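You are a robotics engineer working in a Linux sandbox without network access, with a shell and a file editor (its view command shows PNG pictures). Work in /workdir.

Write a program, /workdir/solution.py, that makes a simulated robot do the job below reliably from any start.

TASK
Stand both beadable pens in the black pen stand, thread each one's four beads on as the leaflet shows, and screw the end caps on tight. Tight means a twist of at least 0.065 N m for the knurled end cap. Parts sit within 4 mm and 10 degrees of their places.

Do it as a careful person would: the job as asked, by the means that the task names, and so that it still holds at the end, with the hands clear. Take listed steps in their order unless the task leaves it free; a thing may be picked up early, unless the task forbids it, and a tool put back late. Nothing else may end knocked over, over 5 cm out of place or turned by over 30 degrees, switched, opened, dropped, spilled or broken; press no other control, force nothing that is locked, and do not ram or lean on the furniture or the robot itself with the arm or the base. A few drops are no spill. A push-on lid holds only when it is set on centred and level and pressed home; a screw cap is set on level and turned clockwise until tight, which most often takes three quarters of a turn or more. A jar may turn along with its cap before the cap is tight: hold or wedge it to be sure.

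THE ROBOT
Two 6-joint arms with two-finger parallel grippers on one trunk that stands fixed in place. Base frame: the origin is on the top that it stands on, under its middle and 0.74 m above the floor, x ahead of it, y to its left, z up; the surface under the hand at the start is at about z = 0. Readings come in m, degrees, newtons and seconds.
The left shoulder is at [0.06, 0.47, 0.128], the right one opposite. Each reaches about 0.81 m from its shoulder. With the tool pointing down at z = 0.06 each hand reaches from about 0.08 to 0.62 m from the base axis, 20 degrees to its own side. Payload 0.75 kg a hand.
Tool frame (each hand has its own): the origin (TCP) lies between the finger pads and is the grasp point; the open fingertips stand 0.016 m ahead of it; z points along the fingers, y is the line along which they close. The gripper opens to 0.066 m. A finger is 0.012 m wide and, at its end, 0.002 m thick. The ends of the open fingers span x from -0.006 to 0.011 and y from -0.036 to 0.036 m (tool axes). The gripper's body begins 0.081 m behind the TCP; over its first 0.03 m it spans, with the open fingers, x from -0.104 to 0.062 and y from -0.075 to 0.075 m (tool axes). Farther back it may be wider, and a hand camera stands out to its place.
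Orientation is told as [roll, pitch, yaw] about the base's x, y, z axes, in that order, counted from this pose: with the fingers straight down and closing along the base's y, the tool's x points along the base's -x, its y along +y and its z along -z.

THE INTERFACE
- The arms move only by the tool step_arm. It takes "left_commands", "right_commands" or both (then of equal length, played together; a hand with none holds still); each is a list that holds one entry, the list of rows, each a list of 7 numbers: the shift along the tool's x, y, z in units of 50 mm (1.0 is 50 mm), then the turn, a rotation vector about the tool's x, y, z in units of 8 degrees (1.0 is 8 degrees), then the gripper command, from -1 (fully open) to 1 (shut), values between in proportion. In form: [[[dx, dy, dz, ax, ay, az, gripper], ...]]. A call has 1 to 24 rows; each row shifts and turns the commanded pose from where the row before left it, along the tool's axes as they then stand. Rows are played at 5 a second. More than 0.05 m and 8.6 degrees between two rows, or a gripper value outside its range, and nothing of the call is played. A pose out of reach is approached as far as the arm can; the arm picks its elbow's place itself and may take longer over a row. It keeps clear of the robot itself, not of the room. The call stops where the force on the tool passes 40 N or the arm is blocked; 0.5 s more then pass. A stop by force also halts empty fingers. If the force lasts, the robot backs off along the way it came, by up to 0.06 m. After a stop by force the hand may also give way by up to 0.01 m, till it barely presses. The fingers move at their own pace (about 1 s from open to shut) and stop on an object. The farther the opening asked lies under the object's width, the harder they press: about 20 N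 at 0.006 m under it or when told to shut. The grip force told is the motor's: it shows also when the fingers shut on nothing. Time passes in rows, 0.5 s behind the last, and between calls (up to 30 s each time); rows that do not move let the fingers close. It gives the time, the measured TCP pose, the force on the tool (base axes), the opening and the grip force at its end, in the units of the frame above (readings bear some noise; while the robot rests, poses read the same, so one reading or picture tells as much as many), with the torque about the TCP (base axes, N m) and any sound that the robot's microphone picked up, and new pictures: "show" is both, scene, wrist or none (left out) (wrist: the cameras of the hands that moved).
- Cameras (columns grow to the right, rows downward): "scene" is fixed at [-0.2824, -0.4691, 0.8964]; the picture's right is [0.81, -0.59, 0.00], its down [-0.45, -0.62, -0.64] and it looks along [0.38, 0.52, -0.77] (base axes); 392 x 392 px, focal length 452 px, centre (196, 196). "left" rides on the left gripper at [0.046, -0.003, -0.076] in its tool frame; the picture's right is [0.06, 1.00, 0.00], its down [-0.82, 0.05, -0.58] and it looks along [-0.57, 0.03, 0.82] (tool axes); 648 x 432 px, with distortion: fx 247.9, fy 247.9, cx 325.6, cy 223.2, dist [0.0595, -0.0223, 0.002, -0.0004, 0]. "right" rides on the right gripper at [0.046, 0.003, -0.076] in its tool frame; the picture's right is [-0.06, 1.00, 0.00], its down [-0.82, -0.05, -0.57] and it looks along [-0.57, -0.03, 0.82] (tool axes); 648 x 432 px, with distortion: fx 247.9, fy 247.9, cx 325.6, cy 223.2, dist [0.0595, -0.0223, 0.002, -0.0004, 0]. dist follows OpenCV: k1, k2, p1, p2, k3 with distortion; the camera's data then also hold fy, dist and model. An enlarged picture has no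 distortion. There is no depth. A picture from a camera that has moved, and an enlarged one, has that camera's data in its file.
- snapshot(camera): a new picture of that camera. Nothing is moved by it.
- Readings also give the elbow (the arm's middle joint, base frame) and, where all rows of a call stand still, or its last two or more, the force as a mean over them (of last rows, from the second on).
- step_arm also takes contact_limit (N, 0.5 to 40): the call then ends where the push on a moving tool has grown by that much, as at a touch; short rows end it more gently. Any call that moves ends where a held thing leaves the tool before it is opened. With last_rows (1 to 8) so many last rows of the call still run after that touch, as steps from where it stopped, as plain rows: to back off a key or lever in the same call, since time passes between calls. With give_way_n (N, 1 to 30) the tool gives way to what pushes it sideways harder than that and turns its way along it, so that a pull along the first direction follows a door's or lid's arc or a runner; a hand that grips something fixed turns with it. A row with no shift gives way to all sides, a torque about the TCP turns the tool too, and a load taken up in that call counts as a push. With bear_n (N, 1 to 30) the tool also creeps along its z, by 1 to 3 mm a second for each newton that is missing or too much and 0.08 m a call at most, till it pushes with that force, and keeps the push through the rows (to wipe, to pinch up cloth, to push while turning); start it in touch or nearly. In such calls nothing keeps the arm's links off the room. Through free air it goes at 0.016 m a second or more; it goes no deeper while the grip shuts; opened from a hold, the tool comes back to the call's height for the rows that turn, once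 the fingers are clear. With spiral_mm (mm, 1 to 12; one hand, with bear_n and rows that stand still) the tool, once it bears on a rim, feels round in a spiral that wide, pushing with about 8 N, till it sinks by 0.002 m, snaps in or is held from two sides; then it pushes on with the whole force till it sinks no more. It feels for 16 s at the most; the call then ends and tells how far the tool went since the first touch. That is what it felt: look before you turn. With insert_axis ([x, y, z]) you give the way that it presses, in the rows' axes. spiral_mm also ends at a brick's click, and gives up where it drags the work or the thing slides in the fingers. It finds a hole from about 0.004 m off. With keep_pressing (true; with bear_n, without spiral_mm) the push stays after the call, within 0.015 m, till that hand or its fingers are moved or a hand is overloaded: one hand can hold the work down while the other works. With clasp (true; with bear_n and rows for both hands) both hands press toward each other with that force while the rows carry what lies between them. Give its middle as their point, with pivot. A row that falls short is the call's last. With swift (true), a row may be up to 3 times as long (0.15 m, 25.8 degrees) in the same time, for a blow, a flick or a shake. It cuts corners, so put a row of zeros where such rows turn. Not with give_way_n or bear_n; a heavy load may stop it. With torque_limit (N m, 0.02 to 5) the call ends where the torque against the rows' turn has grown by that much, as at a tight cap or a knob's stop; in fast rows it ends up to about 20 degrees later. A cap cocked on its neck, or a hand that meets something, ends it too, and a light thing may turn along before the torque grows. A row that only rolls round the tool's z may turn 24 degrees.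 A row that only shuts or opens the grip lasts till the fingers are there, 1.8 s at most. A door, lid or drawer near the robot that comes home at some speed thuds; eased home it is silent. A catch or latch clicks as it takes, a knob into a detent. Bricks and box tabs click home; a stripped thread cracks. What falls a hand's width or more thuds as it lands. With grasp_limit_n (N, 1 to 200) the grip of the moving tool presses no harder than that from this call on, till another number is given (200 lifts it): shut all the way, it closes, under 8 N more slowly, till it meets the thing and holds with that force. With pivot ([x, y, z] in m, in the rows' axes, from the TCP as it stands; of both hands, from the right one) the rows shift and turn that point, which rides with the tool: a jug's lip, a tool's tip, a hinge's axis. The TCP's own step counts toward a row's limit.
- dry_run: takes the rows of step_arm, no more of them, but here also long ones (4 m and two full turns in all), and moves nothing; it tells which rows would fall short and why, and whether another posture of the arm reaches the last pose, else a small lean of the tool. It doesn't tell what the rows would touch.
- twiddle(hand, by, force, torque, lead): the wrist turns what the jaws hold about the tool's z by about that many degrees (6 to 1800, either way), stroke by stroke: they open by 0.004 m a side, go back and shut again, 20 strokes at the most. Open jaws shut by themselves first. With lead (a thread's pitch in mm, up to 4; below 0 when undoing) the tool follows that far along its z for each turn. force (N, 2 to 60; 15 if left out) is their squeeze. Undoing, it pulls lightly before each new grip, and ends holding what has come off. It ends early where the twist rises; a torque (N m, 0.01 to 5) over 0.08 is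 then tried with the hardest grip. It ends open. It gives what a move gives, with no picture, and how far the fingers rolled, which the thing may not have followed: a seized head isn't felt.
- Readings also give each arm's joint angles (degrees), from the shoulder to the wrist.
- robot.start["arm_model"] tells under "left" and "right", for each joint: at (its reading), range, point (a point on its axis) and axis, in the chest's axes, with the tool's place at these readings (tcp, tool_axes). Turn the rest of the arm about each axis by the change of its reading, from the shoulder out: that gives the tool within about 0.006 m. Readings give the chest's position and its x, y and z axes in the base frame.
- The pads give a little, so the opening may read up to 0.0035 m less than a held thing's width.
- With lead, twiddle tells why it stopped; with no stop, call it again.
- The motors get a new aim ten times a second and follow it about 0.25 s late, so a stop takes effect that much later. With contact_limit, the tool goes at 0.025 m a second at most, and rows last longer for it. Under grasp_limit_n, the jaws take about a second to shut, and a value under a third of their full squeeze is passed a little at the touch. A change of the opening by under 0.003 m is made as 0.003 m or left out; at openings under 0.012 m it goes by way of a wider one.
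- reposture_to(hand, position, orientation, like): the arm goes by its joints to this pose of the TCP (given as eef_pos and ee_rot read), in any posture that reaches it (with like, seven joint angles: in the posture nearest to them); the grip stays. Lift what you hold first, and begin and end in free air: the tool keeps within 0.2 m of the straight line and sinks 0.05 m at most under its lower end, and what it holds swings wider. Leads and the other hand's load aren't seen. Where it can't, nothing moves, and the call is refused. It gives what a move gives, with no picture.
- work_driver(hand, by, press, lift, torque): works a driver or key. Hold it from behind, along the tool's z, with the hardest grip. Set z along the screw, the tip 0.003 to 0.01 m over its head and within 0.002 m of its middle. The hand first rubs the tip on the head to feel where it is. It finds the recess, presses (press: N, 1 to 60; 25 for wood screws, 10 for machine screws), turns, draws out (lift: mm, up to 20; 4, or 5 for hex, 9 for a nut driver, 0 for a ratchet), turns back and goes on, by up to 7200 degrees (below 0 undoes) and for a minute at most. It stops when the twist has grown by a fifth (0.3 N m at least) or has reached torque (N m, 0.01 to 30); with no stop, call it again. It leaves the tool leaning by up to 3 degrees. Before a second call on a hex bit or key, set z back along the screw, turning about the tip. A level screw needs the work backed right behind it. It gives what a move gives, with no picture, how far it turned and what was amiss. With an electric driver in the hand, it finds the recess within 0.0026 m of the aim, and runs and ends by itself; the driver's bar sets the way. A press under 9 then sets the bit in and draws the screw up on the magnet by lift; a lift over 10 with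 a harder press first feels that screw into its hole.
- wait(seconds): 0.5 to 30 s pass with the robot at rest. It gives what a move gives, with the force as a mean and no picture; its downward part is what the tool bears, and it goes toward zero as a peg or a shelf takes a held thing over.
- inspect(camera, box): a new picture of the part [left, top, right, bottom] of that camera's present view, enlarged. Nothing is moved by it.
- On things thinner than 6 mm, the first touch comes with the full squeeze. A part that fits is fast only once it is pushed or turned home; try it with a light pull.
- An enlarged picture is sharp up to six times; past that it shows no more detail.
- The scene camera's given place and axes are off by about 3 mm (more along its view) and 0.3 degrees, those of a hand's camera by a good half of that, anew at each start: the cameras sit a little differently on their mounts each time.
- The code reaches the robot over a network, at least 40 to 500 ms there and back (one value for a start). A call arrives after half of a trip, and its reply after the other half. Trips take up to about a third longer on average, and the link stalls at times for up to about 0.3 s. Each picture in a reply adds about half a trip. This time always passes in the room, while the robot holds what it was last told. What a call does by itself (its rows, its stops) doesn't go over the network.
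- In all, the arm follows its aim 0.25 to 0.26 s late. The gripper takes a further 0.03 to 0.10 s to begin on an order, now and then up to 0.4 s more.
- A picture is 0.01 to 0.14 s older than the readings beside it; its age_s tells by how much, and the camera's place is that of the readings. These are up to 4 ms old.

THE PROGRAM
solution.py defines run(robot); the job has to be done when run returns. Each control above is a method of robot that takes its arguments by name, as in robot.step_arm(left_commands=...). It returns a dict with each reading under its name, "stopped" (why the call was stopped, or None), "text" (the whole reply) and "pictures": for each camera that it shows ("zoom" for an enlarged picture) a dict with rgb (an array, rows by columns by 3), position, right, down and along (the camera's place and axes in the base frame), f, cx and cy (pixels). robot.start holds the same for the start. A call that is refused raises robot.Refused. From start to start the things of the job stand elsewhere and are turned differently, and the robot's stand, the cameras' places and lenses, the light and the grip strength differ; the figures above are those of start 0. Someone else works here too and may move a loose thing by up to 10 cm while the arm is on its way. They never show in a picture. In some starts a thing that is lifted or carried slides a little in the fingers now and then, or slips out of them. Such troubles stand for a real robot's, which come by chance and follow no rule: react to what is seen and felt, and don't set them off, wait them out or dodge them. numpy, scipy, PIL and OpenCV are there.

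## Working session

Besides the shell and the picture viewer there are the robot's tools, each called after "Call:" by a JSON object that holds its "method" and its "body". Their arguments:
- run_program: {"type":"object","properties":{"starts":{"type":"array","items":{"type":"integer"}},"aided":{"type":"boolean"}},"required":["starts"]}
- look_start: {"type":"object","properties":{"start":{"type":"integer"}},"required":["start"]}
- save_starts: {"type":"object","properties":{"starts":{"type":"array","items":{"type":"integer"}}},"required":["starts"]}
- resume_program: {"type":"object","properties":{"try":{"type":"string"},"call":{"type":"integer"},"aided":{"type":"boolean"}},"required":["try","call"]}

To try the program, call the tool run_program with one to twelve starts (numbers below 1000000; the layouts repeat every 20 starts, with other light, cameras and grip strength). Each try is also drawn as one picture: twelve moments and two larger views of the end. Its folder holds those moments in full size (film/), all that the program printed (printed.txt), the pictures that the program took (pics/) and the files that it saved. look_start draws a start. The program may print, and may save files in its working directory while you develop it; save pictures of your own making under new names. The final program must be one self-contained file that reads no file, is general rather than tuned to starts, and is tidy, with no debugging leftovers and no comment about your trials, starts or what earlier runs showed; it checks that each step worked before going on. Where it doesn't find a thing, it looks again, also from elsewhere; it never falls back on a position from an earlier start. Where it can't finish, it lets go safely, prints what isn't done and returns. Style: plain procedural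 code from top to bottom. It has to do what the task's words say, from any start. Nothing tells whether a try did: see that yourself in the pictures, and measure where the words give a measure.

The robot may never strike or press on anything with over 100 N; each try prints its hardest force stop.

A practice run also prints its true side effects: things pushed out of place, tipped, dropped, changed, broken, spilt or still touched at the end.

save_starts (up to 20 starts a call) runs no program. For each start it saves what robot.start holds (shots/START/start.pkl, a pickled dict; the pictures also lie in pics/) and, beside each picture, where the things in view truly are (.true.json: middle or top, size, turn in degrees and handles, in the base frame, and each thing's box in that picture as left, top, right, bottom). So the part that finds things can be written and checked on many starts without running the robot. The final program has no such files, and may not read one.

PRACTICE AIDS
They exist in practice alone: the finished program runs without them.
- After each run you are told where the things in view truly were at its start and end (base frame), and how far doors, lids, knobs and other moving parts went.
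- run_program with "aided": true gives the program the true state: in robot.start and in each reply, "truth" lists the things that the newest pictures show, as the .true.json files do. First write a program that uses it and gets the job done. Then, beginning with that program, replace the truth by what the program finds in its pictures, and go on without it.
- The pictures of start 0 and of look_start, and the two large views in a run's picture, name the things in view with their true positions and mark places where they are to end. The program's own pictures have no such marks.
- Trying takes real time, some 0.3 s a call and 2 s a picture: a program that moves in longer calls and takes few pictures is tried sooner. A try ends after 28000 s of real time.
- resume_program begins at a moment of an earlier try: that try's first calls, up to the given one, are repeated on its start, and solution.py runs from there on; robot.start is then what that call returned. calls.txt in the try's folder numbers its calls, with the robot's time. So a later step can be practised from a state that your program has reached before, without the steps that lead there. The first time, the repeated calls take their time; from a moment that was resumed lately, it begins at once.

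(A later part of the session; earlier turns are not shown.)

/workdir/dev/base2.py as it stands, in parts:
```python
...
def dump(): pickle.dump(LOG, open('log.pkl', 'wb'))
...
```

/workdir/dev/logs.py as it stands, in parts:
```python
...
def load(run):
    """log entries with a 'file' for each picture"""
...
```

Call:
{"method": "run_program", "body": {"starts": [2000,2001,2002,2003,2004,2005,2006,2007,2008,2009,2010,2011], "aided": false}}

```text
start 2000: the program ran to its end; ended at 1018 s after 778 calls; force stops 0; side effects: none; picture: runs/054_start2000/film.png
truly, at the start (base frame, m): black pen stand middle [0.121, 0.001, 0.024], turned -95.0 degrees; pink beadable pen middle [0.158, 0.185, 0.078], turned -90.0 degrees; purple round bead middle [0.113, -0.216, 0.014], turned -174.0 degrees; white faceted bead middle [0.182, -0.121, 0.013], turned -64.0 degrees; red round bead middle [0.123, 0.206, 0.014], turned 73.0 degrees; teal beadable pen middle [0.158, -0.195, 0.078], turned -90.0 degrees; yellow faceted bead middle [0.076, 0.253, 0.013], turned 33.0 degrees; silver spacer bead middle [0.121, -0.258, 0.01], turned -110.0 degrees; green round bead middle [0.0, -0.159, 0.008], turned -26.0 degrees; knurled end cap middle [0.055, 0.15, 0.013], turned 29.0 degrees; knurled end cap middle [0.014, -0.26, 0.013], turned 138.0 degrees; pink t-shirt middle [0.362, -0.461, 0.026], its own corners (two of the hem, then the upper outer ends) [[0.38, -0.468, 0.001], [0.346, -0.41, 0.001], [0.324, -0.374, 0.005], [0.429, -0.534, 0.001]], the middle of its top edge [0.362, -0.346, 0.001], 24% lying open; bead board middle [0.1, -0.195, 0.025], turned -90.0 degrees; beaded pens leaflet middle [0.338, 0.031, 0.133], turned -99.0 degrees
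truly, at the end (base frame, m): black pen stand middle [0.121, 0.001, 0.024], turned -95.0 degrees; pink beadable pen middle [0.125, 0.04, 0.076], turned -8.0 degrees; purple round bead middle [0.125, 0.041, 0.089], turned -68.0 degrees; gold spacer bead middle [0.125, 0.041, 0.101], turned -86.0 degrees; white faceted bead middle [0.125, 0.04, 0.112], turned 67.0 degrees; red round bead middle [0.125, 0.041, 0.127], turned -7.0 degrees; teal beadable pen middle [0.118, -0.039, 0.076], turned -99.0 degrees; blue round bead middle [0.118, -0.04, 0.089], turned 5.0 degrees; yellow faceted bead middle [0.118, -0.04, 0.104], turned 141.0 degrees; green round bead middle [0.118, -0.039, 0.127], turned 74.0 degrees; knurled end cap middle [0.118, -0.039, 0.142], turned -70.0 degrees; knurled end cap middle [0.125, 0.04, 0.142], turned -1.0 degrees; pink t-shirt middle [0.362, -0.461, 0.026], its own corners (two of the hem, then the upper outer ends) [[0.38, -0.468, 0.001], [0.346, -0.41, 0.001], [0.324, -0.374, 0.005], [0.429, -0.534, 0.001]], the middle of its top edge [0.362, -0.346, 0.001], 24% lying open; bead board middle [0.104, -0.196, 0.025], turned -90.0 degrees; bead board middle [0.1, 0.185, 0.025], turned -90.0 degrees
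Both pens are beaded and their caps are tight.

start 2001: the program ran to its end; ended at 1013 s after 753 calls; force stops 0; side effects: none; picture: runs/054_start2001/film.png
truly, at the start (base frame, m): black pen stand middle [0.248, -0.017, 0.024], turned 94.0 degrees; pink beadable pen middle [0.258, 0.185, 0.078], turned -90.0 degrees; purple round bead middle [0.156, -0.298, 0.008], turned 25.0 degrees; gold spacer bead middle [0.101, 0.202, 0.004], turned -1.0 degrees; white faceted bead middle [0.097, -0.284, 0.008], turned -39.0 degrees; red round bead middle [0.23, 0.237, 0.014], turned -86.0 degrees; teal beadable pen middle [0.258, -0.195, 0.078], turned -90.0 degrees; blue round bead middle [0.185, 0.254, 0.014], turned -121.0 degrees; yellow faceted bead middle [0.141, 0.261, 0.013], turned 75.0 degrees; silver spacer bead middle [0.299, -0.123, 0.004], turned 13.0 degrees; green round bead middle [0.264, -0.257, 0.014], turned 162.0 degrees; knurled end cap middle [0.159, 0.171, 0.013], turned 10.0 degrees; knurled end cap middle [0.112, -0.223, 0.013], turned 89.0 degrees; beaded pens leaflet middle [0.461, -0.016, 0.133], turned -94.0 degrees; bead board middle [0.2, 0.185, 0.025], turned -90.0 degrees; bead board middle [0.2, -0.195, 0.025], turned -90.0 degrees
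truly, at the end (base frame, m): black pen stand middle [0.248, -0.017, 0.024], turned 94.0 degrees; pink beadable pen middle [0.245, 0.023, 0.076], turned -180.0 degrees; purple round bead middle [0.245, 0.023, 0.089], turned 22.0 degrees; gold spacer bead middle [0.245, 0.023, 0.101], turned -66.0 degrees; white faceted bead middle [0.245, 0.023, 0.112], turned -135.0 degrees; red round bead middle [0.245, 0.023, 0.127], turned -48.0 degrees; teal beadable pen middle [0.251, -0.057, 0.076], turned -88.0 degrees; silver spacer bead middle [0.251, -0.058, 0.115], turned -109.0 degrees; green round bead middle [0.251, -0.058, 0.127], turned 172.0 degrees; knurled end cap middle [0.245, 0.023, 0.142], turned 77.0 degrees; knurled end cap middle [0.251, -0.057, 0.142], turned 36.0 degrees; pink t-shirt middle [0.462, -0.461, 0.026], its own corners (two of the hem, then the upper outer ends) [[0.48, -0.468, 0.001], [0.446, -0.41, 0.001], [0.424, -0.374, 0.005], [0.529, -0.534, 0.001]], the middle of its top edge [0.461, -0.346, 0.001], 24% lying open; bead board middle [0.198, -0.195, 0.025], turned -90.0 degrees; bead board middle [0.2, 0.185, 0.025], turned -90.0 degrees
Both pens are beaded and their caps are tight.

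start 2002: the program ran to its end; ended at 986 s after 720 calls; force stops 0; side effects: none; picture: runs/054_start2002/film.png
truly, at the start (base frame, m): black pen stand middle [0.218, -0.021, 0.024], turned -91.0 degrees; pink beadable pen middle [0.258, 0.185, 0.078], turned -90.0 degrees; purple round bead middle [0.14, -0.143, 0.014], turned -90.0 degrees; gold spacer bead middle [0.183, 0.273, 0.004], turned 146.0 degrees; white faceted bead middle [0.244, -0.125, 0.013], turned -125.0 degrees; red round bead middle [0.257, 0.235, 0.014], turned -162.0 degrees; teal beadable pen middle [0.258, -0.195, 0.078], turned -90.0 degrees; blue round bead middle [0.253, 0.096, 0.008], turned -112.0 degrees; yellow faceted bead middle [0.323, 0.184, 0.007], turned 114.0 degrees; silver spacer bead middle [0.25, -0.253, 0.01], turned 79.0 degrees; green round bead middle [0.182, -0.205, 0.014], turned -115.0 degrees; knurled end cap middle [0.226, 0.175, 0.013], turned 100.0 degrees; knurled end cap middle [0.195, -0.264, 0.013], turned 22.0 degrees; beaded pens leaflet middle [0.466, 0.078, 0.133], turned -94.0 degrees; pink t-shirt middle [0.462, -0.461, 0.026], its own corners (two of the hem, then the upper outer ends) [[0.48, -0.468, 0.001], [0.446, -0.41, 0.001], [0.424, -0.374, 0.005], [0.529, -0.534, 0.001]], the middle of its top edge [0.461, -0.346, 0.001], 24% lying open; bead board middle [0.2, 0.185, 0.025], turned -90.0 degrees
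truly, at the end (base frame, m): black pen stand middle [0.218, -0.021, 0.024], turned -91.0 degrees; pink beadable pen middle [0.218, 0.019, 0.076], turned 178.0 degrees; purple round bead middle [0.219, 0.019, 0.089], turned 54.0 degrees; gold spacer bead middle [0.218, 0.019, 0.101], turned 170.0 degrees; white faceted bead middle [0.218, 0.019, 0.112], turned 149.0 degrees; red round bead middle [0.218, 0.019, 0.127], turned 71.0 degrees; teal beadable pen middle [0.218, -0.061, 0.076], turned -95.0 degrees; blue round bead middle [0.217, -0.061, 0.089], turned -153.0 degrees; yellow faceted bead middle [0.217, -0.061, 0.104], turned 52.0 degrees; silver spacer bead middle [0.217, -0.061, 0.115], turned 57.0 degrees; green round bead middle [0.217, -0.061, 0.127], turned -167.0 degrees; knurled end cap middle [0.218, 0.019, 0.142], turned 151.0 degrees; knurled end cap middle [0.218, -0.061, 0.142], turned 10.0 degrees; pink t-shirt middle [0.462, -0.461, 0.026], its own corners (two of the hem, then the upper outer ends) [[0.48, -0.468, 0.001], [0.446, -0.41, 0.001], [0.424, -0.374, 0.005], [0.529, -0.534, 0.001]], the middle of its top edge [0.461, -0.346, 0.001], 24% lying open; bead board middle [0.2, -0.196, 0.025], turned -90.0 degrees; bead board middle [0.2, 0.185, 0.025], turned -90.0 degrees
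Both pens are beaded and their caps are tight.

start 2003: the program ran to its end; ended at 1070 s after 756 calls; force stops 0; side effects: none; picture: runs/054_start2003/film.png
truly, at the start (base frame, m): black pen stand middle [0.157, -0.042, 0.024], turned -101.0 degrees; pink beadable pen middle [0.208, 0.135, 0.078], turned -90.0 degrees; purple round bead middle [0.15, -0.222, 0.014], turned 45.0 degrees; gold spacer bead middle [0.172, 0.206, 0.01], turned 94.0 degrees; white faceted bead middle [0.142, -0.317, 0.013], turned 165.0 degrees; red round bead middle [0.213, 0.179, 0.014], turned 123.0 degrees; teal beadable pen middle [0.208, -0.245, 0.078], turned -90.0 degrees; blue round bead middle [0.104, 0.102, 0.014], turned 31.0 degrees; yellow faceted bead middle [0.227, 0.078, 0.013], turned 121.0 degrees; silver spacer bead middle [0.234, -0.178, 0.01], turned -80.0 degrees; green round bead middle [0.035, -0.191, 0.008], turned -115.0 degrees; knurled end cap middle [0.176, 0.081, 0.013], turned 149.0 degrees; knurled end cap middle [0.137, -0.263, 0.013], turned 96.0 degrees; beaded pens leaflet middle [0.397, -0.183, 0.133], turned -98.0 degrees; bead board middle [0.15, 0.135, 0.025], turned -90.0 degrees; pink t-shirt middle [0.413, -0.511, 0.026], its own corners (two of the hem, then the upper outer ends) [[0.43, -0.518, 0.001], [0.396, -0.46, 0.001], [0.374, -0.424, 0.006], [0.479, -0.584, 0.001]], the middle of its top edge [0.412, -0.396, 0.005], 24% lying open
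truly, at the end (base frame, m): black pen stand middle [0.157, -0.042, 0.024], turned -101.0 degrees; pink beadable pen middle [0.164, -0.003, 0.076], turned 167.0 degrees; purple round bead middle [0.164, -0.003, 0.089], turned 99.0 degrees; gold spacer bead middle [0.165, -0.003, 0.101], turned 71.0 degrees; white faceted bead middle [0.165, -0.003, 0.112], turned -63.0 degrees; red round bead middle [0.165, -0.003, 0.127], turned 131.0 degrees; teal beadable pen middle [0.15, -0.081, 0.076], turned 76.0 degrees; blue round bead middle [0.15, -0.081, 0.089], turned 0.0 degrees; yellow faceted bead middle [0.15, -0.081, 0.104], turned -41.0 degrees; silver spacer bead middle [0.15, -0.081, 0.115], turned -175.0 degrees; green round bead middle [0.15, -0.081, 0.127], turned -150.0 degrees; knurled end cap middle [0.15, -0.081, 0.142], turned -21.0 degrees; knurled end cap middle [0.164, -0.003, 0.142], turned 29.0 degrees; pink t-shirt middle [0.413, -0.511, 0.026], its own corners (two of the hem, then the upper outer ends) [[0.43, -0.518, 0.001], [0.396, -0.46, 0.001], [0.374, -0.424, 0.006], [0.479, -0.584, 0.001]], the middle of its top edge [0.412, -0.396, 0.005], 24% lying open; bead board middle [0.149, -0.246, 0.025], turned -90.0 degrees; beaded pens leaflet middle [0.397, -0.183, 0.133], turned -98.0 degrees
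Both pens are beaded and their caps are tight.

start 2004: the program ran to its end; ended at 873 s after 745 calls; force stops 0; side effects: none; picture: runs/054_start2004/film.png
truly, at the start (base frame, m): black pen stand middle [0.265, -0.04, 0.024], turned -84.0 degrees; pink beadable pen middle [0.308, 0.135, 0.078], turned -90.0 degrees; purple round bead middle [0.276, -0.216, 0.014], turned 7.0 degrees; gold spacer bead middle [0.344, 0.222, 0.004], turned -157.0 degrees; white faceted bead middle [0.299, -0.305, 0.013], turned -113.0 degrees; red round bead middle [0.292, 0.066, 0.014], turned -163.0 degrees; teal beadable pen middle [0.308, -0.245, 0.078], turned -90.0 degrees; blue round bead middle [0.244, 0.093, 0.014], turned 112.0 degrees; yellow faceted bead middle [0.163, 0.16, 0.013], turned 61.0 degrees; silver spacer bead middle [0.311, -0.198, 0.01], turned -104.0 degrees; green round bead middle [0.255, -0.286, 0.014], turned -68.0 degrees; knurled end cap middle [0.342, 0.043, 0.007], turned -139.0 degrees; knurled end cap middle [0.144, -0.221, 0.007], turned -82.0 degrees; beaded pens leaflet middle [0.505, -0.024, 0.133], turned -83.0 degrees; bead board middle [0.25, 0.135, 0.025], turned -90.0 degrees; bead board middle [0.25, -0.245, 0.025], turned -90.0 degrees
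truly, at the end (base frame, m): black pen stand middle [0.265, -0.04, 0.024], turned -84.0 degrees; pink beadable pen middle [0.261, 0.0, 0.076], turned -178.0 degrees; purple round bead middle [0.262, -0.001, 0.089], turned 118.0 degrees; gold spacer bead middle [0.261, -0.001, 0.101], turned -57.0 degrees; white faceted bead middle [0.261, 0.0, 0.112], turned 118.0 degrees; red round bead middle [0.261, 0.0, 0.127], turned -80.0 degrees; teal beadable pen middle [0.269, -0.08, 0.076], turned -89.0 degrees; blue round bead middle [0.269, -0.08, 0.089], turned 83.0 degrees; yellow faceted bead middle [0.269, -0.079, 0.104], turned 135.0 degrees; silver spacer bead middle [0.269, -0.079, 0.115], turned 19.0 degrees; green round bead middle [0.269, -0.079, 0.127], turned -17.0 degrees; knurled end cap middle [0.269, -0.08, 0.142], turned -130.0 degrees; knurled end cap middle [0.261, 0.0, 0.142], turned 108.0 degrees; bead board middle [0.251, -0.247, 0.025], turned -90.0 degrees; pink t-shirt middle [0.512, -0.511, 0.026], its own corners (two of the hem, then the upper outer ends) [[0.53, -0.518, 0.001], [0.496, -0.46, 0.001], [0.474, -0.424, 0.005], [0.579, -0.584, 0.001]], the middle of its top edge [0.512, -0.396, 0.001], 24% lying open; bead board middle [0.248, 0.136, 0.025], turned -89.0 degrees
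Both pens are beaded and their caps are tight.

start 2005: the program ran to its end; ended at 932 s after 791 calls; force stops 0; side effects: none; picture: runs/054_start2005/film.png
truly, at the start (base frame, m): black pen stand middle [0.227, -0.052, 0.024], turned -76.0 degrees; pink beadable pen middle [0.258, 0.135, 0.078], turned -90.0 degrees; purple round bead middle [0.204, -0.292, 0.014], turned 116.0 degrees; gold spacer bead middle [0.28, 0.057, 0.01], turned 148.0 degrees; white faceted bead middle [0.145, -0.273, 0.013], turned -112.0 degrees; red round bead middle [0.246, 0.194, 0.014], turned 42.0 degrees; teal beadable pen middle [0.258, -0.245, 0.078], turned -90.0 degrees; blue round bead middle [0.172, 0.178, 0.014], turned 59.0 degrees; yellow faceted bead middle [0.191, 0.246, 0.007], turned -112.0 degrees; silver spacer bead middle [0.152, -0.199, 0.01], turned 115.0 degrees; green round bead middle [0.252, -0.313, 0.014], turned 28.0 degrees; knurled end cap middle [0.301, 0.113, 0.007], turned -87.0 degrees; knurled end cap middle [0.091, -0.27, 0.007], turned 77.0 degrees; pink t-shirt middle [0.462, -0.511, 0.026], its own corners (two of the hem, then the upper outer ends) [[0.48, -0.518, 0.001], [0.446, -0.46, 0.001], [0.424, -0.424, 0.005], [0.529, -0.584, 0.001]], the middle of its top edge [0.461, -0.396, 0.001], 24% lying open; bead board middle [0.2, -0.245, 0.025], turned -90.0 degrees; beaded pens leaflet middle [0.454, -0.147, 0.133], turned -97.0 degrees
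truly, at the end (base frame, m): black pen stand middle [0.227, -0.051, 0.024], turned -76.0 degrees; pink beadable pen middle [0.218, -0.013, 0.076], turned -171.0 degrees; purple round bead middle [0.218, -0.012, 0.089], turned 122.0 degrees; gold spacer bead middle [0.218, -0.012, 0.101], turned 159.0 degrees; white faceted bead middle [0.218, -0.013, 0.112], turned -110.0 degrees; red round bead middle [0.218, -0.012, 0.127], turned -112.0 degrees; teal beadable pen middle [0.237, -0.09, 0.076], turned -78.0 degrees; blue round bead middle [0.237, -0.091, 0.089], turned -19.0 degrees; yellow faceted bead middle [0.236, -0.091, 0.104], turned 149.0 degrees; green round bead middle [0.236, -0.091, 0.127], turned 34.0 degrees; knurled end cap middle [0.237, -0.09, 0.142], turned -172.0 degrees; knurled end cap middle [0.218, -0.013, 0.142], turned 61.0 degrees; pink t-shirt middle [0.462, -0.511, 0.026], its own corners (two of the hem, then the upper outer ends) [[0.48, -0.518, 0.001], [0.446, -0.46, 0.001], [0.424, -0.424, 0.005], [0.529, -0.584, 0.001]], the middle of its top edge [0.461, -0.396, 0.001], 24% lying open; bead board middle [0.199, -0.246, 0.025], turned -90.0 degrees; beaded pens leaflet middle [0.454, -0.147, 0.133], turned -97.0 degrees
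Both pens are beaded and their caps are tight.

start 2006: the program ran to its end; ended at 1055 s after 820 calls; force stops 0; side effects: none; picture: runs/054_start2006/film.png
truly, at the start (base frame, m): black pen stand middle [0.221, -0.011, 0.024], turned -87.0 degrees; pink beadable pen middle [0.258, 0.185, 0.078], turned -90.0 degrees; purple round bead middle [0.116, -0.245, 0.014], turned -79.0 degrees; gold spacer bead middle [0.237, 0.222, 0.01], turned -164.0 degrees; white faceted bead middle [0.13, -0.153, 0.013], turned 34.0 degrees; red round bead middle [0.203, 0.202, 0.014], turned -21.0 degrees; teal beadable pen middle [0.258, -0.195, 0.078], turned -90.0 degrees; blue round bead middle [0.165, 0.192, 0.014], turned 94.0 degrees; yellow faceted bead middle [0.189, 0.274, 0.007], turned 106.0 degrees; green round bead middle [0.272, -0.149, 0.014], turned -35.0 degrees; knurled end cap middle [0.231, 0.094, 0.007], turned 3.0 degrees; knurled end cap middle [0.101, -0.214, 0.007], turned -178.0 degrees; beaded pens leaflet middle [0.432, -0.111, 0.133], turned -93.0 degrees; bead board middle [0.2, 0.185, 0.025], turned -90.0 degrees; pink t-shirt middle [0.462, -0.461, 0.026], its own corners (two of the hem, then the upper outer ends) [[0.48, -0.468, 0.001], [0.446, -0.41, 0.001], [0.424, -0.374, 0.005], [0.529, -0.534, 0.001]], the middle of its top edge [0.462, -0.346, 0.001], 24% lying open; bead board middle [0.2, -0.195, 0.025], turned -90.0 degrees
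truly, at the end (base frame, m): black pen stand middle [0.221, -0.011, 0.024], turned -87.0 degrees; pink beadable pen middle [0.219, 0.029, 0.076], turned -178.0 degrees; purple round bead middle [0.219, 0.029, 0.089], turned 20.0 degrees; gold spacer bead middle [0.219, 0.029, 0.101], turned -158.0 degrees; white faceted bead middle [0.219, 0.029, 0.112], turned -95.0 degrees; red round bead middle [0.219, 0.029, 0.127], turned -16.0 degrees; teal beadable pen middle [0.224, -0.051, 0.076], turned 180.0 degrees; blue round bead middle [0.224, -0.051, 0.089], turned -48.0 degrees; yellow faceted bead middle [0.224, -0.051, 0.104], turned -62.0 degrees; green round bead middle [0.224, -0.051, 0.127], turned 98.0 degrees; knurled end cap middle [0.224, -0.051, 0.142], turned -145.0 degrees; knurled end cap middle [0.219, 0.029, 0.142], turned -126.0 degrees; pink t-shirt middle [0.462, -0.461, 0.026], its own corners (two of the hem, then the upper outer ends) [[0.48, -0.468, 0.001], [0.446, -0.41, 0.001], [0.424, -0.374, 0.005], [0.529, -0.534, 0.001]], the middle of its top edge [0.462, -0.346, 0.001], 24% lying open; bead board middle [0.2, -0.197, 0.025], turned -90.0 degrees; bead board middle [0.203, 0.185, 0.025], turned -90.0 degrees
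Both pens are beaded and their caps are tight.

start 2007: the program ran to its end; ended at 1016 s after 810 calls; force stops 0; side effects: none; picture: runs/054_start2007/film.png
truly, at the start (base frame, m): black pen stand middle [0.157, 0.002, 0.024], turned -88.0 degrees; pink beadable pen middle [0.208, 0.185, 0.078], turned -90.0 degrees; purple round bead middle [0.083, -0.319, 0.008], turned -4.0 degrees; white faceted bead middle [0.17, -0.123, 0.013], turned -90.0 degrees; red round bead middle [0.082, 0.25, 0.014], turned 128.0 degrees; teal beadable pen middle [0.208, -0.195, 0.078], turned -90.0 degrees; blue round bead middle [0.267, 0.197, 0.008], turned 156.0 degrees; yellow faceted bead middle [0.073, 0.17, 0.013], turned -166.0 degrees; green round bead middle [0.198, -0.295, 0.008], turned 85.0 degrees; pink t-shirt middle [0.412, -0.461, 0.026], its own corners (two of the hem, then the upper outer ends) [[0.43, -0.468, 0.001], [0.396, -0.41, 0.001], [0.374, -0.374, 0.005], [0.479, -0.534, 0.001]], the middle of its top edge [0.411, -0.346, 0.001], 24% lying open; beaded pens leaflet middle [0.429, -0.057, 0.133], turned -89.0 degrees; bead board middle [0.15, -0.195, 0.025], turned -90.0 degrees; bead board middle [0.15, 0.185, 0.025], turned -90.0 degrees
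truly, at the end (base frame, m): black pen stand middle [0.157, 0.002, 0.024], turned -88.0 degrees; pink beadable pen middle [0.156, 0.042, 0.076], turned 179.0 degrees; purple round bead middle [0.155, 0.042, 0.089], turned -91.0 degrees; gold spacer bead middle [0.155, 0.042, 0.101], turned -22.0 degrees; white faceted bead middle [0.155, 0.042, 0.112], turned 22.0 degrees; red round bead middle [0.155, 0.042, 0.127], turned 122.0 degrees; teal beadable pen middle [0.159, -0.038, 0.076], turned -92.0 degrees; knurled end cap middle [0.156, 0.042, 0.142], turned -121.0 degrees; knurled end cap middle [0.159, -0.038, 0.142], turned 101.0 degrees; pink t-shirt middle [0.412, -0.461, 0.026], its own corners (two of the hem, then the upper outer ends) [[0.43, -0.468, 0.001], [0.396, -0.41, 0.001], [0.374, -0.374, 0.005], [0.479, -0.534, 0.001]], the middle of its top edge [0.411, -0.346, 0.001], 24% lying open; bead board middle [0.15, -0.196, 0.025], turned -90.0 degrees; bead board middle [0.143, 0.189, 0.025], turned -89.0 degrees
Both pens are beaded and their caps are tight.

start 2008: the program ran to its end; ended at 956 s after 761 calls; force stops 0; side effects: none; picture: runs/054_start2008/film.png
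truly, at the start (base frame, m): black pen stand middle [0.222, -0.006, 0.024], turned -87.0 degrees; pink beadable pen middle [0.258, 0.185, 0.078], turned -90.0 degrees; purple round bead middle [0.257, -0.086, 0.008], turned -147.0 degrees; gold spacer bead middle [0.277, 0.263, 0.01], turned 100.0 degrees; white faceted bead middle [0.219, -0.284, 0.007], turned 44.0 degrees; red round bead middle [0.117, 0.225, 0.014], turned 62.0 degrees; teal beadable pen middle [0.258, -0.195, 0.078], turned -90.0 degrees; blue round bead middle [0.215, 0.279, 0.008], turned -40.0 degrees; yellow faceted bead middle [0.227, 0.152, 0.013], turned 171.0 degrees; silver spacer bead middle [0.273, -0.268, 0.01], turned -44.0 degrees; green round bead middle [0.19, -0.222, 0.014], turned 112.0 degrees; knurled end cap middle [0.248, 0.097, 0.007], turned -18.0 degrees; beaded pens leaflet middle [0.46, 0.044, 0.133], turned -79.0 degrees; bead board middle [0.2, 0.185, 0.025], turned -90.0 degrees; bead board middle [0.2, -0.195, 0.025], turned -90.0 degrees; pink t-shirt middle [0.462, -0.461, 0.026], its own corners (two of the hem, then the upper outer ends) [[0.48, -0.468, 0.001], [0.446, -0.41, 0.001], [0.424, -0.374, 0.005], [0.529, -0.534, 0.001]], the middle of its top edge [0.462, -0.346, 0.001], 24% lying open
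truly, at the end (base frame, m): black pen stand middle [0.222, -0.006, 0.024], turned -87.0 degrees; pink beadable pen middle [0.22, 0.034, 0.076], turned 178.0 degrees; purple round bead middle [0.221, 0.034, 0.089], turned -145.0 degrees; gold spacer bead middle [0.22, 0.034, 0.101], turned 63.0 degrees; white faceted bead middle [0.22, 0.034, 0.112], turned -173.0 degrees; red round bead middle [0.22, 0.034, 0.127], turned 48.0 degrees; teal beadable pen middle [0.224, -0.046, 0.076], turned -87.0 degrees; blue round bead middle [0.224, -0.047, 0.089], turned 121.0 degrees; yellow faceted bead middle [0.224, -0.046, 0.104], turned 28.0 degrees; silver spacer bead middle [0.224, -0.046, 0.115], turned -82.0 degrees; green round bead middle [0.224, -0.046, 0.127], turned 47.0 degrees; knurled end cap middle [0.224, -0.046, 0.142], turned 34.0 degrees; knurled end cap middle [0.22, 0.034, 0.142], turned -22.0 degrees; pink t-shirt middle [0.462, -0.461, 0.026], its own corners (two of the hem, then the upper outer ends) [[0.48, -0.468, 0.001], [0.446, -0.41, 0.001], [0.424, -0.374, 0.005], [0.529, -0.534, 0.001]], the middle of its top edge [0.462, -0.346, 0.001], 24% lying open; bead board middle [0.198, -0.197, 0.025], turned -90.0 degrees; bead board middle [0.2, 0.186, 0.025], turned -90.0 degrees
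Both pens are beaded and their caps are tight.

start 2009: the program ran to its end; ended at 1193 s after 893 calls; force stops 0; side effects: none; picture: runs/054_start2009/film.png
truly, at the start (base frame, m): black pen stand middle [0.177, 0.004, 0.024], turned -99.0 degrees; pink beadable pen middle [0.208, 0.185, 0.078], turned -90.0 degrees; purple round bead middle [0.234, -0.264, 0.014], turned -78.0 degrees; gold spacer bead middle [0.172, 0.239, 0.01], turned -132.0 degrees; white faceted bead middle [0.173, -0.18, 0.013], turned 130.0 degrees; red round bead middle [0.13, 0.26, 0.014], turned -173.0 degrees; teal beadable pen middle [0.208, -0.195, 0.078], turned -90.0 degrees; blue round bead middle [0.133, 0.199, 0.014], turned -172.0 degrees; yellow faceted bead middle [0.229, 0.275, 0.007], turned 164.0 degrees; silver spacer bead middle [0.12, -0.28, 0.007], turned 171.0 degrees; green round bead middle [0.2, -0.12, 0.014], turned -146.0 degrees; knurled end cap middle [0.228, 0.121, 0.013], turned 112.0 degrees; knurled end cap middle [0.051, -0.249, 0.007], turned -111.0 degrees; beaded pens leaflet middle [0.427, 0.044, 0.133], turned -102.0 degrees; bead board middle [0.15, 0.185, 0.025], turned -90.0 degrees; bead board middle [0.15, -0.195, 0.025], turned -90.0 degrees
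truly, at the end (base frame, m): black pen stand middle [0.177, 0.004, 0.024], turned -99.0 degrees; pink beadable pen middle [0.183, 0.044, 0.076], turned -9.0 degrees; purple round bead middle [0.183, 0.044, 0.089], turned 79.0 degrees; gold spacer bead middle [0.183, 0.044, 0.101], turned -79.0 degrees; white faceted bead middle [0.183, 0.044, 0.112], turned -141.0 degrees; red round bead middle [0.183, 0.044, 0.127], turned 167.0 degrees; teal beadable pen middle [0.17, -0.036, 0.076], turned -103.0 degrees; blue round bead middle [0.17, -0.036, 0.089], turned 74.0 degrees; yellow faceted bead middle [0.17, -0.036, 0.104], turned -2.0 degrees; silver spacer bead middle [0.17, -0.036, 0.115], turned 57.0 degrees; green round bead middle [0.171, -0.035, 0.127], turned 176.0 degrees; knurled end cap middle [0.17, -0.036, 0.142], turned 148.0 degrees; knurled end cap middle [0.183, 0.044, 0.142], turned -72.0 degrees; pink t-shirt middle [0.412, -0.461, 0.025], its own corners (two of the hem, then the upper outer ends) [[0.43, -0.468, 0.001], [0.396, -0.41, 0.001], [0.374, -0.374, 0.004], [0.479, -0.534, 0.001]], the middle of its top edge [0.412, -0.344, 0.001], 24% lying open; bead board middle [0.15, -0.195, 0.025], turned -90.0 degrees; bead board middle [0.149, 0.186, 0.025], turned -90.0 degrees
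Both pens are beaded and their caps are tight.

start 2010: the program ran to its end; ended at 967 s after 799 calls; force stops 0; side effects: none; picture: runs/054_start2010/film.png
truly, at the start (base frame, m): black pen stand middle [0.246, -0.069, 0.024], turned 112.0 degrees; pink beadable pen middle [0.258, 0.135, 0.078], turned -90.0 degrees; purple round bead middle [0.303, -0.279, 0.008], turned 24.0 degrees; gold spacer bead middle [0.297, 0.046, 0.004], turned -73.0 degrees; white faceted bead middle [0.127, -0.218, 0.013], turned 93.0 degrees; red round bead middle [0.234, 0.094, 0.014], turned 177.0 degrees; teal beadable pen middle [0.258, -0.245, 0.078], turned -90.0 degrees; blue round bead middle [0.173, 0.045, 0.008], turned -6.0 degrees; yellow faceted bead middle [0.193, 0.103, 0.013], turned -157.0 degrees; silver spacer bead middle [0.138, -0.277, 0.01], turned 1.0 degrees; green round bead middle [0.221, -0.187, 0.014], turned 179.0 degrees; knurled end cap middle [0.122, -0.336, 0.007], turned 179.0 degrees; pink t-shirt middle [0.462, -0.511, 0.026], its own corners (two of the hem, then the upper outer ends) [[0.48, -0.518, 0.001], [0.446, -0.46, 0.001], [0.424, -0.424, 0.005], [0.529, -0.584, 0.001]], the middle of its top edge [0.462, -0.396, 0.001], 24% lying open; folded teal t-shirt middle [0.396, 0.828, 0.031], turned -89.0 degrees; folded purple t-shirt middle [0.403, 0.829, 0.01], turned -91.0 degrees; bead board middle [0.2, -0.245, 0.025], turned -90.0 degrees
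truly, at the end (base frame, m): black pen stand middle [0.246, -0.069, 0.024], turned 112.0 degrees; pink beadable pen middle [0.231, -0.032, 0.076], turned -162.0 degrees; purple round bead middle [0.231, -0.032, 0.089], turned -89.0 degrees; gold spacer bead middle [0.231, -0.032, 0.101], turned 180.0 degrees; white faceted bead middle [0.231, -0.032, 0.112], turned 97.0 degrees; red round bead middle [0.231, -0.032, 0.127], turned 141.0 degrees; teal beadable pen middle [0.261, -0.106, 0.076], turned 20.0 degrees; blue round bead middle [0.261, -0.107, 0.089], turned -58.0 degrees; yellow faceted bead middle [0.262, -0.106, 0.104], turned 36.0 degrees; green round bead middle [0.261, -0.107, 0.127], turned 49.0 degrees; knurled end cap middle [0.261, -0.106, 0.142], turned 108.0 degrees; knurled end cap middle [0.232, -0.032, 0.142], turned -85.0 degrees; pink t-shirt middle [0.462, -0.511, 0.026], its own corners (two of the hem, then the upper outer ends) [[0.48, -0.518, 0.001], [0.446, -0.46, 0.001], [0.424, -0.424, 0.005], [0.529, -0.584, 0.001]], the middle of its top edge [0.462, -0.396, 0.001], 24% lying open; bead board middle [0.199, -0.245, 0.025], turned -90.0 degrees; beaded pens leaflet middle [0.443, -0.162, 0.133], turned -90.0 degrees
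Both pens are beaded and their caps are tight.

start 2011: the program ran to its end; ended at 1001 s after 750 calls; force stops 0; side effects: none; picture: runs/054_start2011/film.png
truly, at the start (base frame, m): black pen stand middle [0.214, -0.047, 0.024], turned -88.0 degrees; pink beadable pen middle [0.258, 0.135, 0.078], turned -90.0 degrees; purple round bead middle [0.194, -0.209, 0.014], turned -49.0 degrees; white faceted bead middle [0.178, -0.247, 0.013], turned -147.0 degrees; teal beadable pen middle [0.258, -0.245, 0.078], turned -90.0 degrees; yellow faceted bead middle [0.231, 0.098, 0.013], turned -58.0 degrees; silver spacer bead middle [0.298, -0.272, 0.004], turned -167.0 degrees; green round bead middle [0.15, -0.208, 0.014], turned 51.0 degrees; knurled end cap middle [0.193, 0.175, 0.013], turned -105.0 degrees; knurled end cap middle [0.14, -0.297, 0.013], turned -90.0 degrees; pink t-shirt middle [0.462, -0.511, 0.026], its own corners (two of the hem, then the upper outer ends) [[0.48, -0.518, 0.001], [0.446, -0.46, 0.001], [0.424, -0.424, 0.005], [0.529, -0.584, 0.001]], the middle of its top edge [0.462, -0.396, 0.001], 24% lying open; bead board middle [0.2, -0.245, 0.025], turned -90.0 degrees; folded teal t-shirt middle [0.396, 0.828, 0.031], turned -89.0 degrees; folded purple t-shirt middle [0.403, 0.829, 0.01], turned -91.0 degrees; bead board middle [0.2, 0.135, 0.025], turned -90.0 degrees
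truly, at the end (base frame, m): black pen stand middle [0.214, -0.047, 0.024], turned -88.0 degrees; pink beadable pen middle [0.213, -0.007, 0.076], turned -178.0 degrees; purple round bead middle [0.213, -0.008, 0.089], turned -44.0 degrees; gold spacer bead middle [0.213, -0.008, 0.101], turned 117.0 degrees; white faceted bead middle [0.213, -0.008, 0.112], turned -75.0 degrees; red round bead middle [0.213, -0.008, 0.127], turned -22.0 degrees; teal beadable pen middle [0.215, -0.087, 0.076], turned -92.0 degrees; blue round bead middle [0.215, -0.088, 0.089], turned -177.0 degrees; green round bead middle [0.215, -0.087, 0.127], turned 164.0 degrees; knurled end cap middle [0.213, -0.007, 0.142], turned -63.0 degrees; knurled end cap middle [0.215, -0.087, 0.142], turned 101.0 degrees; pink t-shirt middle [0.462, -0.511, 0.026], its own corners (two of the hem, then the upper outer ends) [[0.48, -0.518, 0.001], [0.446, -0.46, 0.001], [0.424, -0.424, 0.005], [0.529, -0.584, 0.001]], the middle of its top edge [0.462, -0.396, 0.001], 24% lying open; bead board middle [0.198, -0.248, 0.025], turned -90.0 degrees
Both pens are beaded and their caps are tight.
```

```bash
cd /workdir/runs; ls 054_start2007; ls 054_start2007/film; ls 054_start2007/pics | grep png | tail -14; ls 054_start2007/pics | grep -c png; cat 054_start2007/printed.txt; awk '{print NF}' 054_start2007/calls.txt | sort | uniq -c; cd ../dev; cat resume.py | head -40; grep -n "def sheet" -A16 logs.py
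```

```text
calls.txt
film
film.png
pics
printed.txt
solution.py
00_0s.png
01_40s.png
02_77s.png
03_112s.png
04_166s.png
05_237s.png
06_343s.png
07_475s.png
08_652s.png
09_762s.png
10_894s.png
11_1016s.png
731_zoom.png
736_zoom.png
740_zoom.png
741_zoom.png
745_zoom.png
750_zoom.png
755_zoom.png
757_zoom.png
759_zoom.png
760_zoom.png
768_zoom.png
773_zoom.png
776_zoom.png
865_zoom.png
204
Both pens are beaded and their caps are tight.
    810 4
"""resume.py RUN INDEX EXP: builds a solution.py that goes on after log entry INDEX (from the last snapshot, arms brought up to date) with EXP's resumed(robot, world, last_note)"""
from lib import *
import sys, base64, zlib, glob, re
run_,index,exp=sys.argv[1],int(sys.argv[2]),sys.argv[3]
L=load(run_)
k=max(i for i,e in enumerate(L) if e[0]=='state' and i<=index)
world=pickle.loads(L[k][1])
for e in L[k:index+1]:
    if e[2] and 'left_eef_pos' in e[2]:
        for arm in world['arms']:
            rows=e[1].get(arm['name']+'_commands')
            if rows:
                take_readings(arm,e[2]); pose=pose_at(arm['drawn'],arm['aim'])
                for r in rows[0]: pose=compose(pose,(np.array(r[:3])*0.05,turn(rad(8*np.array(r[3:6])))))
                arm['aim']=arm['q'] if e[2]['stopped'] else joints_for(arm['drawn'],pose); arm['grip']=r[6]
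total=sum(1 for l in open('/workdir/runs/'+run_+'/calls.txt') if re.match(r'\d+ ',l))
calls=total-sum(1 for e in L[index+1:] if e[2])
start=dict(L[0][2]); start.pop('truth',None)
blob=base64.b64encode(zlib.compress(pickle.dumps((pickle.dumps(world),start,L[k+1][1])))).decode()
src=''.join(open(f).read() for f in sorted(glob.glob('src/*.py')))
src+='\n\n'+open(exp).read()+'''

def run(robot):
    import base64, zlib, pickle
    state, start, last = pickle.loads(zlib.decompress(base64.b64decode("%s")))
    for c in start["pictures"].values(): c["rgb"] = np.zeros((432, 648, 3), np.uint8)
    robot.start = start
    _LOG[0] = ("start", {}, _strip(start), 0.0)
    world = pickle.loads(state)
    note("world", world)
    note("step", "resumed")
    resumed(robot, world, last)
'''%blob+open('harness.py').read()
open('../solution.py','w').write(src)
print('resume try',run_,'call',calls,L[k+1][1][:3],[e[2]['clock'] for e in L[:index+1] if e[2] and 'clock' in e[2]][-1])
18:def sheet(ims, out='/workdir/tmp/m.png', cols=3, w=None, labels=None):
19-    if w: ims = [cv2.resize(i, (w, int(i.shape[0] * w / i.shape[1])), interpolation=cv2.INTER_AREA if i.shape[1] > w else cv2.INTER_CUBIC) for i in ims]
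20-    H = max(i.shape[0] for i in ims); W = max(i.shape[1] for i in ims)
21-    M = np.zeros((H * ((len(ims) + cols - 1) // cols), W * cols, 3), np.uint8)
22-    for k, i in enumerate(ims):
23-        i = np.clip(i, 0, 255).astype(np.uint8)
24-        if i.ndim == 2: i = np.dstack([i] * 3)
25-        M[k // cols * H:k // cols * H + i.shape[0], k % cols * W:k % cols * W + i.shape[1]] = i
26-        if labels:
27-            for j, line in enumerate(str(labels[k]).split('\n')):
28-                for th, c in ((2, (0, 0, 0)), (1, (255, 255, 0))): cv2.putText(M, line, (k % cols * W + 2, k // cols * H + 10 + 11 * j), 0, 0.36, c, th, cv2.LINE_AA)
29-    cv2.imwrite(out, M[..., ::-1])
```

View /workdir/runs/054_start2007/film.png

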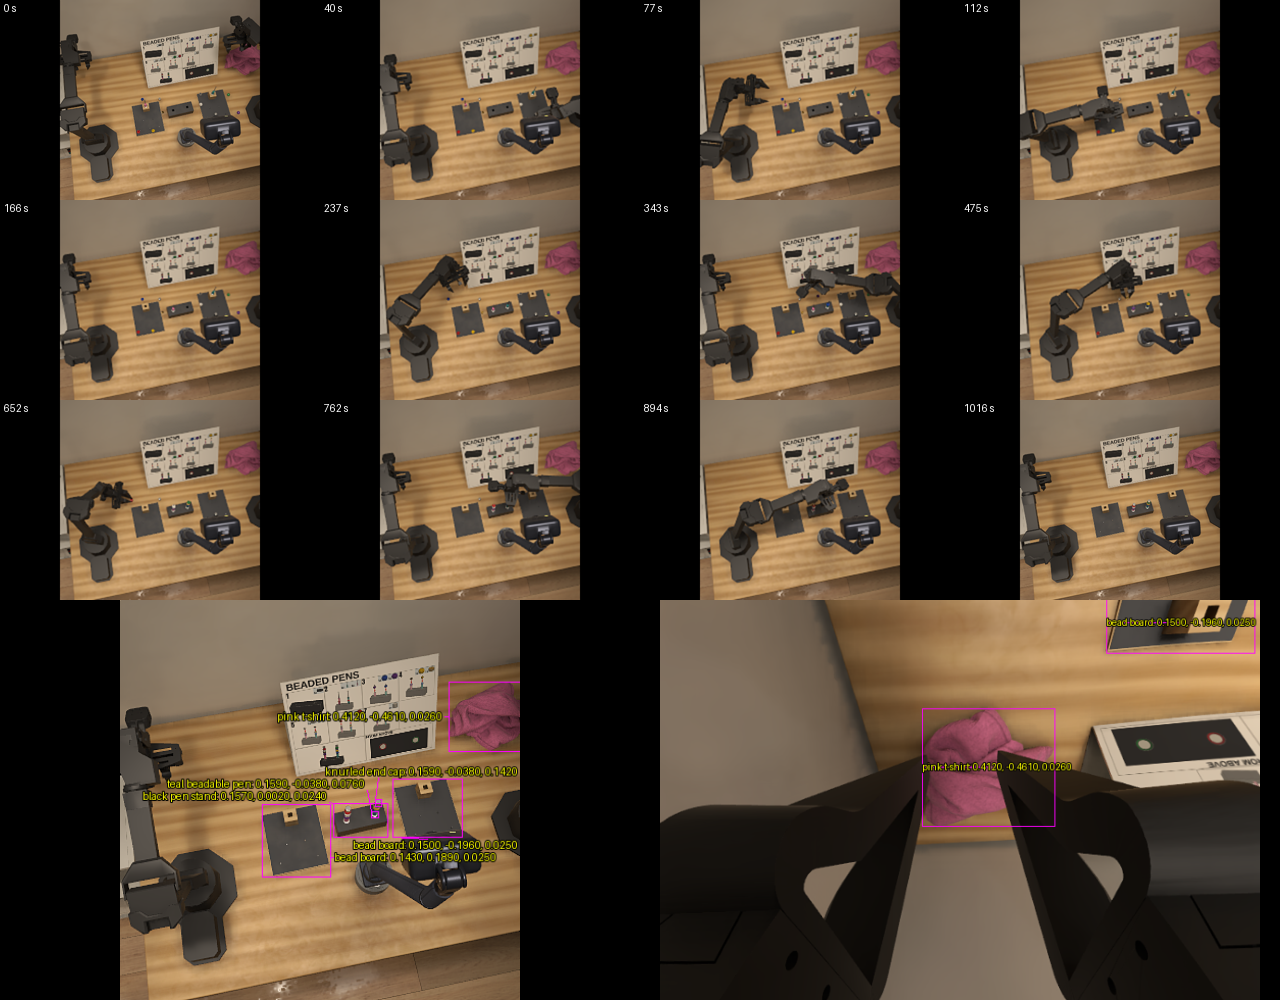

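```bash
cd /workdir/dev && cat > an_calls.py <<'E'
"""an_calls.py RUN...: from calls.txt alone: waits, resets of the aim, and the calls at which the tightenings begin"""
import sys, itertools
for run in sys.argv[1:]:
    C=[l.split() for l in open('/workdir/runs/%s/calls.txt'%run)]
    C=[(int(c[0]),float(c[1]),c[3]) for c in C]
    waits=[(c[0],int(c[1])) for c in C if c[2]=='wait']
    runs=[]
    for k,g in itertools.groupby(C,key=lambda c:c[2]=='inspect'):
        g=list(g)
        if not k and len(g)>45: runs.append((g[0][0]-1,len(g),sum(c[2]=='reposture_to' for c in g)))
    print(run,'calls',len(C),'waits',len(waits),'reposture',sum(c[2]=='reposture_to' for c in C),'twists',runs)
    print('    ',waits)
E
python3 an_calls.py $(cd ../runs; ls -d 054_*); cmp ../solution.py ../runs/054_start2000/solution.py && cmp ../solution.py final_v11.py && echo same
```

```text
054_start2000 calls 778 waits 13 reposture 16 twists [(554, 95, 0), (682, 93, 0)]
     [(104, 148), (140, 199), (188, 269), (225, 316), (248, 351), (336, 481), (369, 524), (398, 559), (426, 597), (462, 647), (497, 690), (550, 747), (678, 899)]
054_start2001 calls 753 waits 12 reposture 15 twists [(526, 88, 0), (659, 92, 0)]
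     [(100, 154), (143, 213), (190, 278), (233, 329), (274, 380), (318, 436), (357, 491), (420, 592), (452, 631), (487, 676), (522, 722), (655, 891)]
054_start2002 calls 720 waits 12 reposture 14 twists [(495, 96, 0), (631, 87, 0)]
     [(97, 155), (130, 207), (179, 290), (217, 337), (308, 455), (336, 491), (365, 528), (396, 567), (429, 605), (463, 651), (491, 688), (627, 863)]
054_start2003 calls 756 waits 12 reposture 15 twists [(531, 87, 0), (671, 83, 0)]
     [(109, 172), (152, 235), (204, 316), (243, 361), (311, 469), (344, 514), (383, 570), (416, 614), (453, 661), (487, 707), (527, 765), (667, 952)]
054_start2004 calls 745 waits 12 reposture 15 twists [(512, 99, 0), (655, 88, 0)]
     [(103, 139), (136, 182), (189, 248), (225, 285), (264, 332), (302, 378), (337, 418), (374, 456), (405, 486), (443, 532), (506, 608), (649, 768)]
054_start2005 calls 791 waits 12 reposture 16 twists [(551, 88, 0), (698, 91, 0)]
     [(108, 148), (147, 198), (193, 263), (230, 300), (290, 363), (333, 406), (374, 454), (410, 488), (443, 520), (477, 561), (547, 653), (692, 822)]
054_start2006 calls 820 waits 12 reposture 16 twists [(598, 88, 0), (718, 100, 0)]
     [(102, 151), (137, 202), (179, 259), (211, 298), (245, 342), (281, 382), (401, 551), (436, 588), (472, 628), (509, 666), (593, 795), (714, 938)]
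054_start2007 calls 810 waits 12 reposture 17 twists [(590, 87, 0), (722, 86, 0)]
     [(106, 139), (141, 188), (209, 277), (267, 380), (310, 430), (349, 486), (382, 526), (420, 569), (452, 602), (546, 712), (586, 758), (718, 909)]
054_start2008 calls 761 waits 12 reposture 15 twists [(537, 86, 0), (665, 94, 0)]
     [(108, 147), (149, 202), (221, 320), (281, 384), (317, 433), (354, 476), (389, 517), (422, 557), (458, 593), (491, 631), (531, 686), (661, 839)]
054_start2009 calls 893 waits 12 reposture 16 twists [(654, 93, 0), (788, 103, 0)]
     [(102, 153), (142, 209), (187, 271), (219, 314), (262, 369), (299, 413), (497, 703), (526, 736), (585, 806), (615, 844), (650, 895), (784, 1061)]
054_start2010 calls 799 waits 12 reposture 17 twists [(553, 87, 0), (706, 91, 0)]
     [(106, 144), (138, 188), (183, 250), (222, 289), (278, 368), (317, 420), (354, 462), (388, 494), (429, 537), (484, 597), (549, 683), (700, 857)]
054_start2011 calls 750 waits 12 reposture 14 twists [(528, 95, 0), (658, 90, 0)]
     [(111, 167), (149, 222), (196, 305), (233, 345), (328, 476), (359, 517), (387, 556), (416, 589), (452, 635), (492, 684), (524, 725), (654, 881)]
same
```

```bash
cd /workdir/dev && cat > probe.py <<'E'
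import json


def run(robot):
    seen = {}
    replies = [robot.start] + [robot.snapshot(camera=c) for c in ("left", "right", "scene")]
    for reply in replies:
        for t in reply.get("truth") or []:
            if ("bead" in t["name"] and "board" not in t["name"] and "leaflet" not in t["name"]) or "cap" in t["name"]:
                seen[t["name"], round(t["centre"][0], 2), round(t["centre"][1], 2)] = t
    json.dump(list(seen.values()), open("probe.json", "w"), default=float)
    print(len(seen), "parts noted")
E
cp probe.py ../solution.py
```

```text
(no output)
```

Call:
{"method": "resume_program", "body": {"try": "054_start2007", "call": 590, "aided": true}}

```text
start 2007: the program ran to its end; ended at 762 s after 3 calls; force stops 0; side effects: none; picture: runs/055_start2007/film.png
truly, at the start (base frame, m): black pen stand middle [0.157, 0.002, 0.024], turned -88.0 degrees; pink beadable pen middle [0.208, 0.185, 0.078], turned -90.0 degrees; purple round bead middle [0.083, -0.319, 0.008], turned -4.0 degrees; white faceted bead middle [0.17, -0.123, 0.013], turned -90.0 degrees; red round bead middle [0.082, 0.25, 0.014], turned 128.0 degrees; teal beadable pen middle [0.208, -0.195, 0.078], turned -90.0 degrees; blue round bead middle [0.267, 0.197, 0.008], turned 156.0 degrees; yellow faceted bead middle [0.073, 0.17, 0.013], turned -166.0 degrees; green round bead middle [0.198, -0.295, 0.008], turned 85.0 degrees; pink t-shirt middle [0.412, -0.461, 0.026], its own corners (two of the hem, then the upper outer ends) [[0.43, -0.468, 0.001], [0.396, -0.41, 0.001], [0.374, -0.374, 0.005], [0.479, -0.534, 0.001]], the middle of its top edge [0.411, -0.346, 0.001], 24% lying open; beaded pens leaflet middle [0.429, -0.057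, 0.133], turned -89.0 degrees; bead board middle [0.15, -0.195, 0.025], turned -90.0 degrees; bead board middle [0.15, 0.185, 0.025], turned -90.0 degrees
truly, at the end (base frame, m): black pen stand middle [0.157, 0.002, 0.024], turned -88.0 degrees; pink beadable pen middle [0.156, 0.042, 0.076], turned -178.0 degrees; purple round bead middle [0.155, 0.042, 0.089], turned -87.0 degrees; gold spacer bead middle [0.155, 0.042, 0.101], turned -18.0 degrees; white faceted bead middle [0.156, 0.042, 0.112], turned 28.0 degrees; red round bead middle [0.156, 0.042, 0.127], turned 129.0 degrees; teal beadable pen middle [0.159, -0.038, 0.076], turned -88.0 degrees; blue round bead middle [0.159, -0.038, 0.089], turned -142.0 degrees; yellow faceted bead middle [0.159, -0.038, 0.104], turned 59.0 degrees; silver spacer bead middle [0.159, -0.038, 0.115], turned -128.0 degrees; green round bead middle [0.159, -0.038, 0.127], turned 5.0 degrees; knurled end cap middle [0.25, 0.099, 0.007], turned 167.0 degrees; knurled end cap middle [0.159, -0.038, 0.144], turned 130.0 degrees; bead board middle [0.15, -0.196, 0.025], turned -90.0 degrees; beaded pens leaflet middle [0.429, -0.057, 0.133], turned -89.0 degrees; bead board middle [0.143, 0.189, 0.025], turned -89.0 degrees
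12 parts noted
```

```bash
cd /workdir/runs; d=$(ls -d 05[5-9]* | tail -1); ls $d $d/pics; python3 -c "
import json,sys
for t in json.load(open('$d/probe.json')): print(t['name'],t['centre'],t['yaw'],t.get('tilt'))"
```

```text
055_start2007:
calls.txt
film
film.png
pics
printed.txt
probe.json
solution.py

055_start2007/pics:
641_zoom.json
641_zoom.png
642_left.json
642_left.png
643_right.json
643_right.png
644_scene.json
644_scene.png
pink beadable pen [0.156, 0.042, 0.076] -178.0 0
purple round bead [0.155, 0.042, 0.089] -87.0 0
white faceted bead [0.156, 0.042, 0.112] 28.0 0
red round bead [0.156, 0.042, 0.127] 129.0 0
teal beadable pen [0.159, -0.038, 0.076] -88.0 0
blue round bead [0.159, -0.038, 0.089] -142.0 180
yellow faceted bead [0.159, -0.038, 0.104] 59.0 0
silver spacer bead [0.159, -0.038, 0.115] -128.0 0
green round bead [0.159, -0.038, 0.127] 5.0 0
knurled end cap [0.159, -0.038, 0.144] 130.0 0
knurled end cap [0.25, 0.099, 0.007] 167.0 0
gold spacer bead [0.155, 0.042, 0.101] -18.0 0
```

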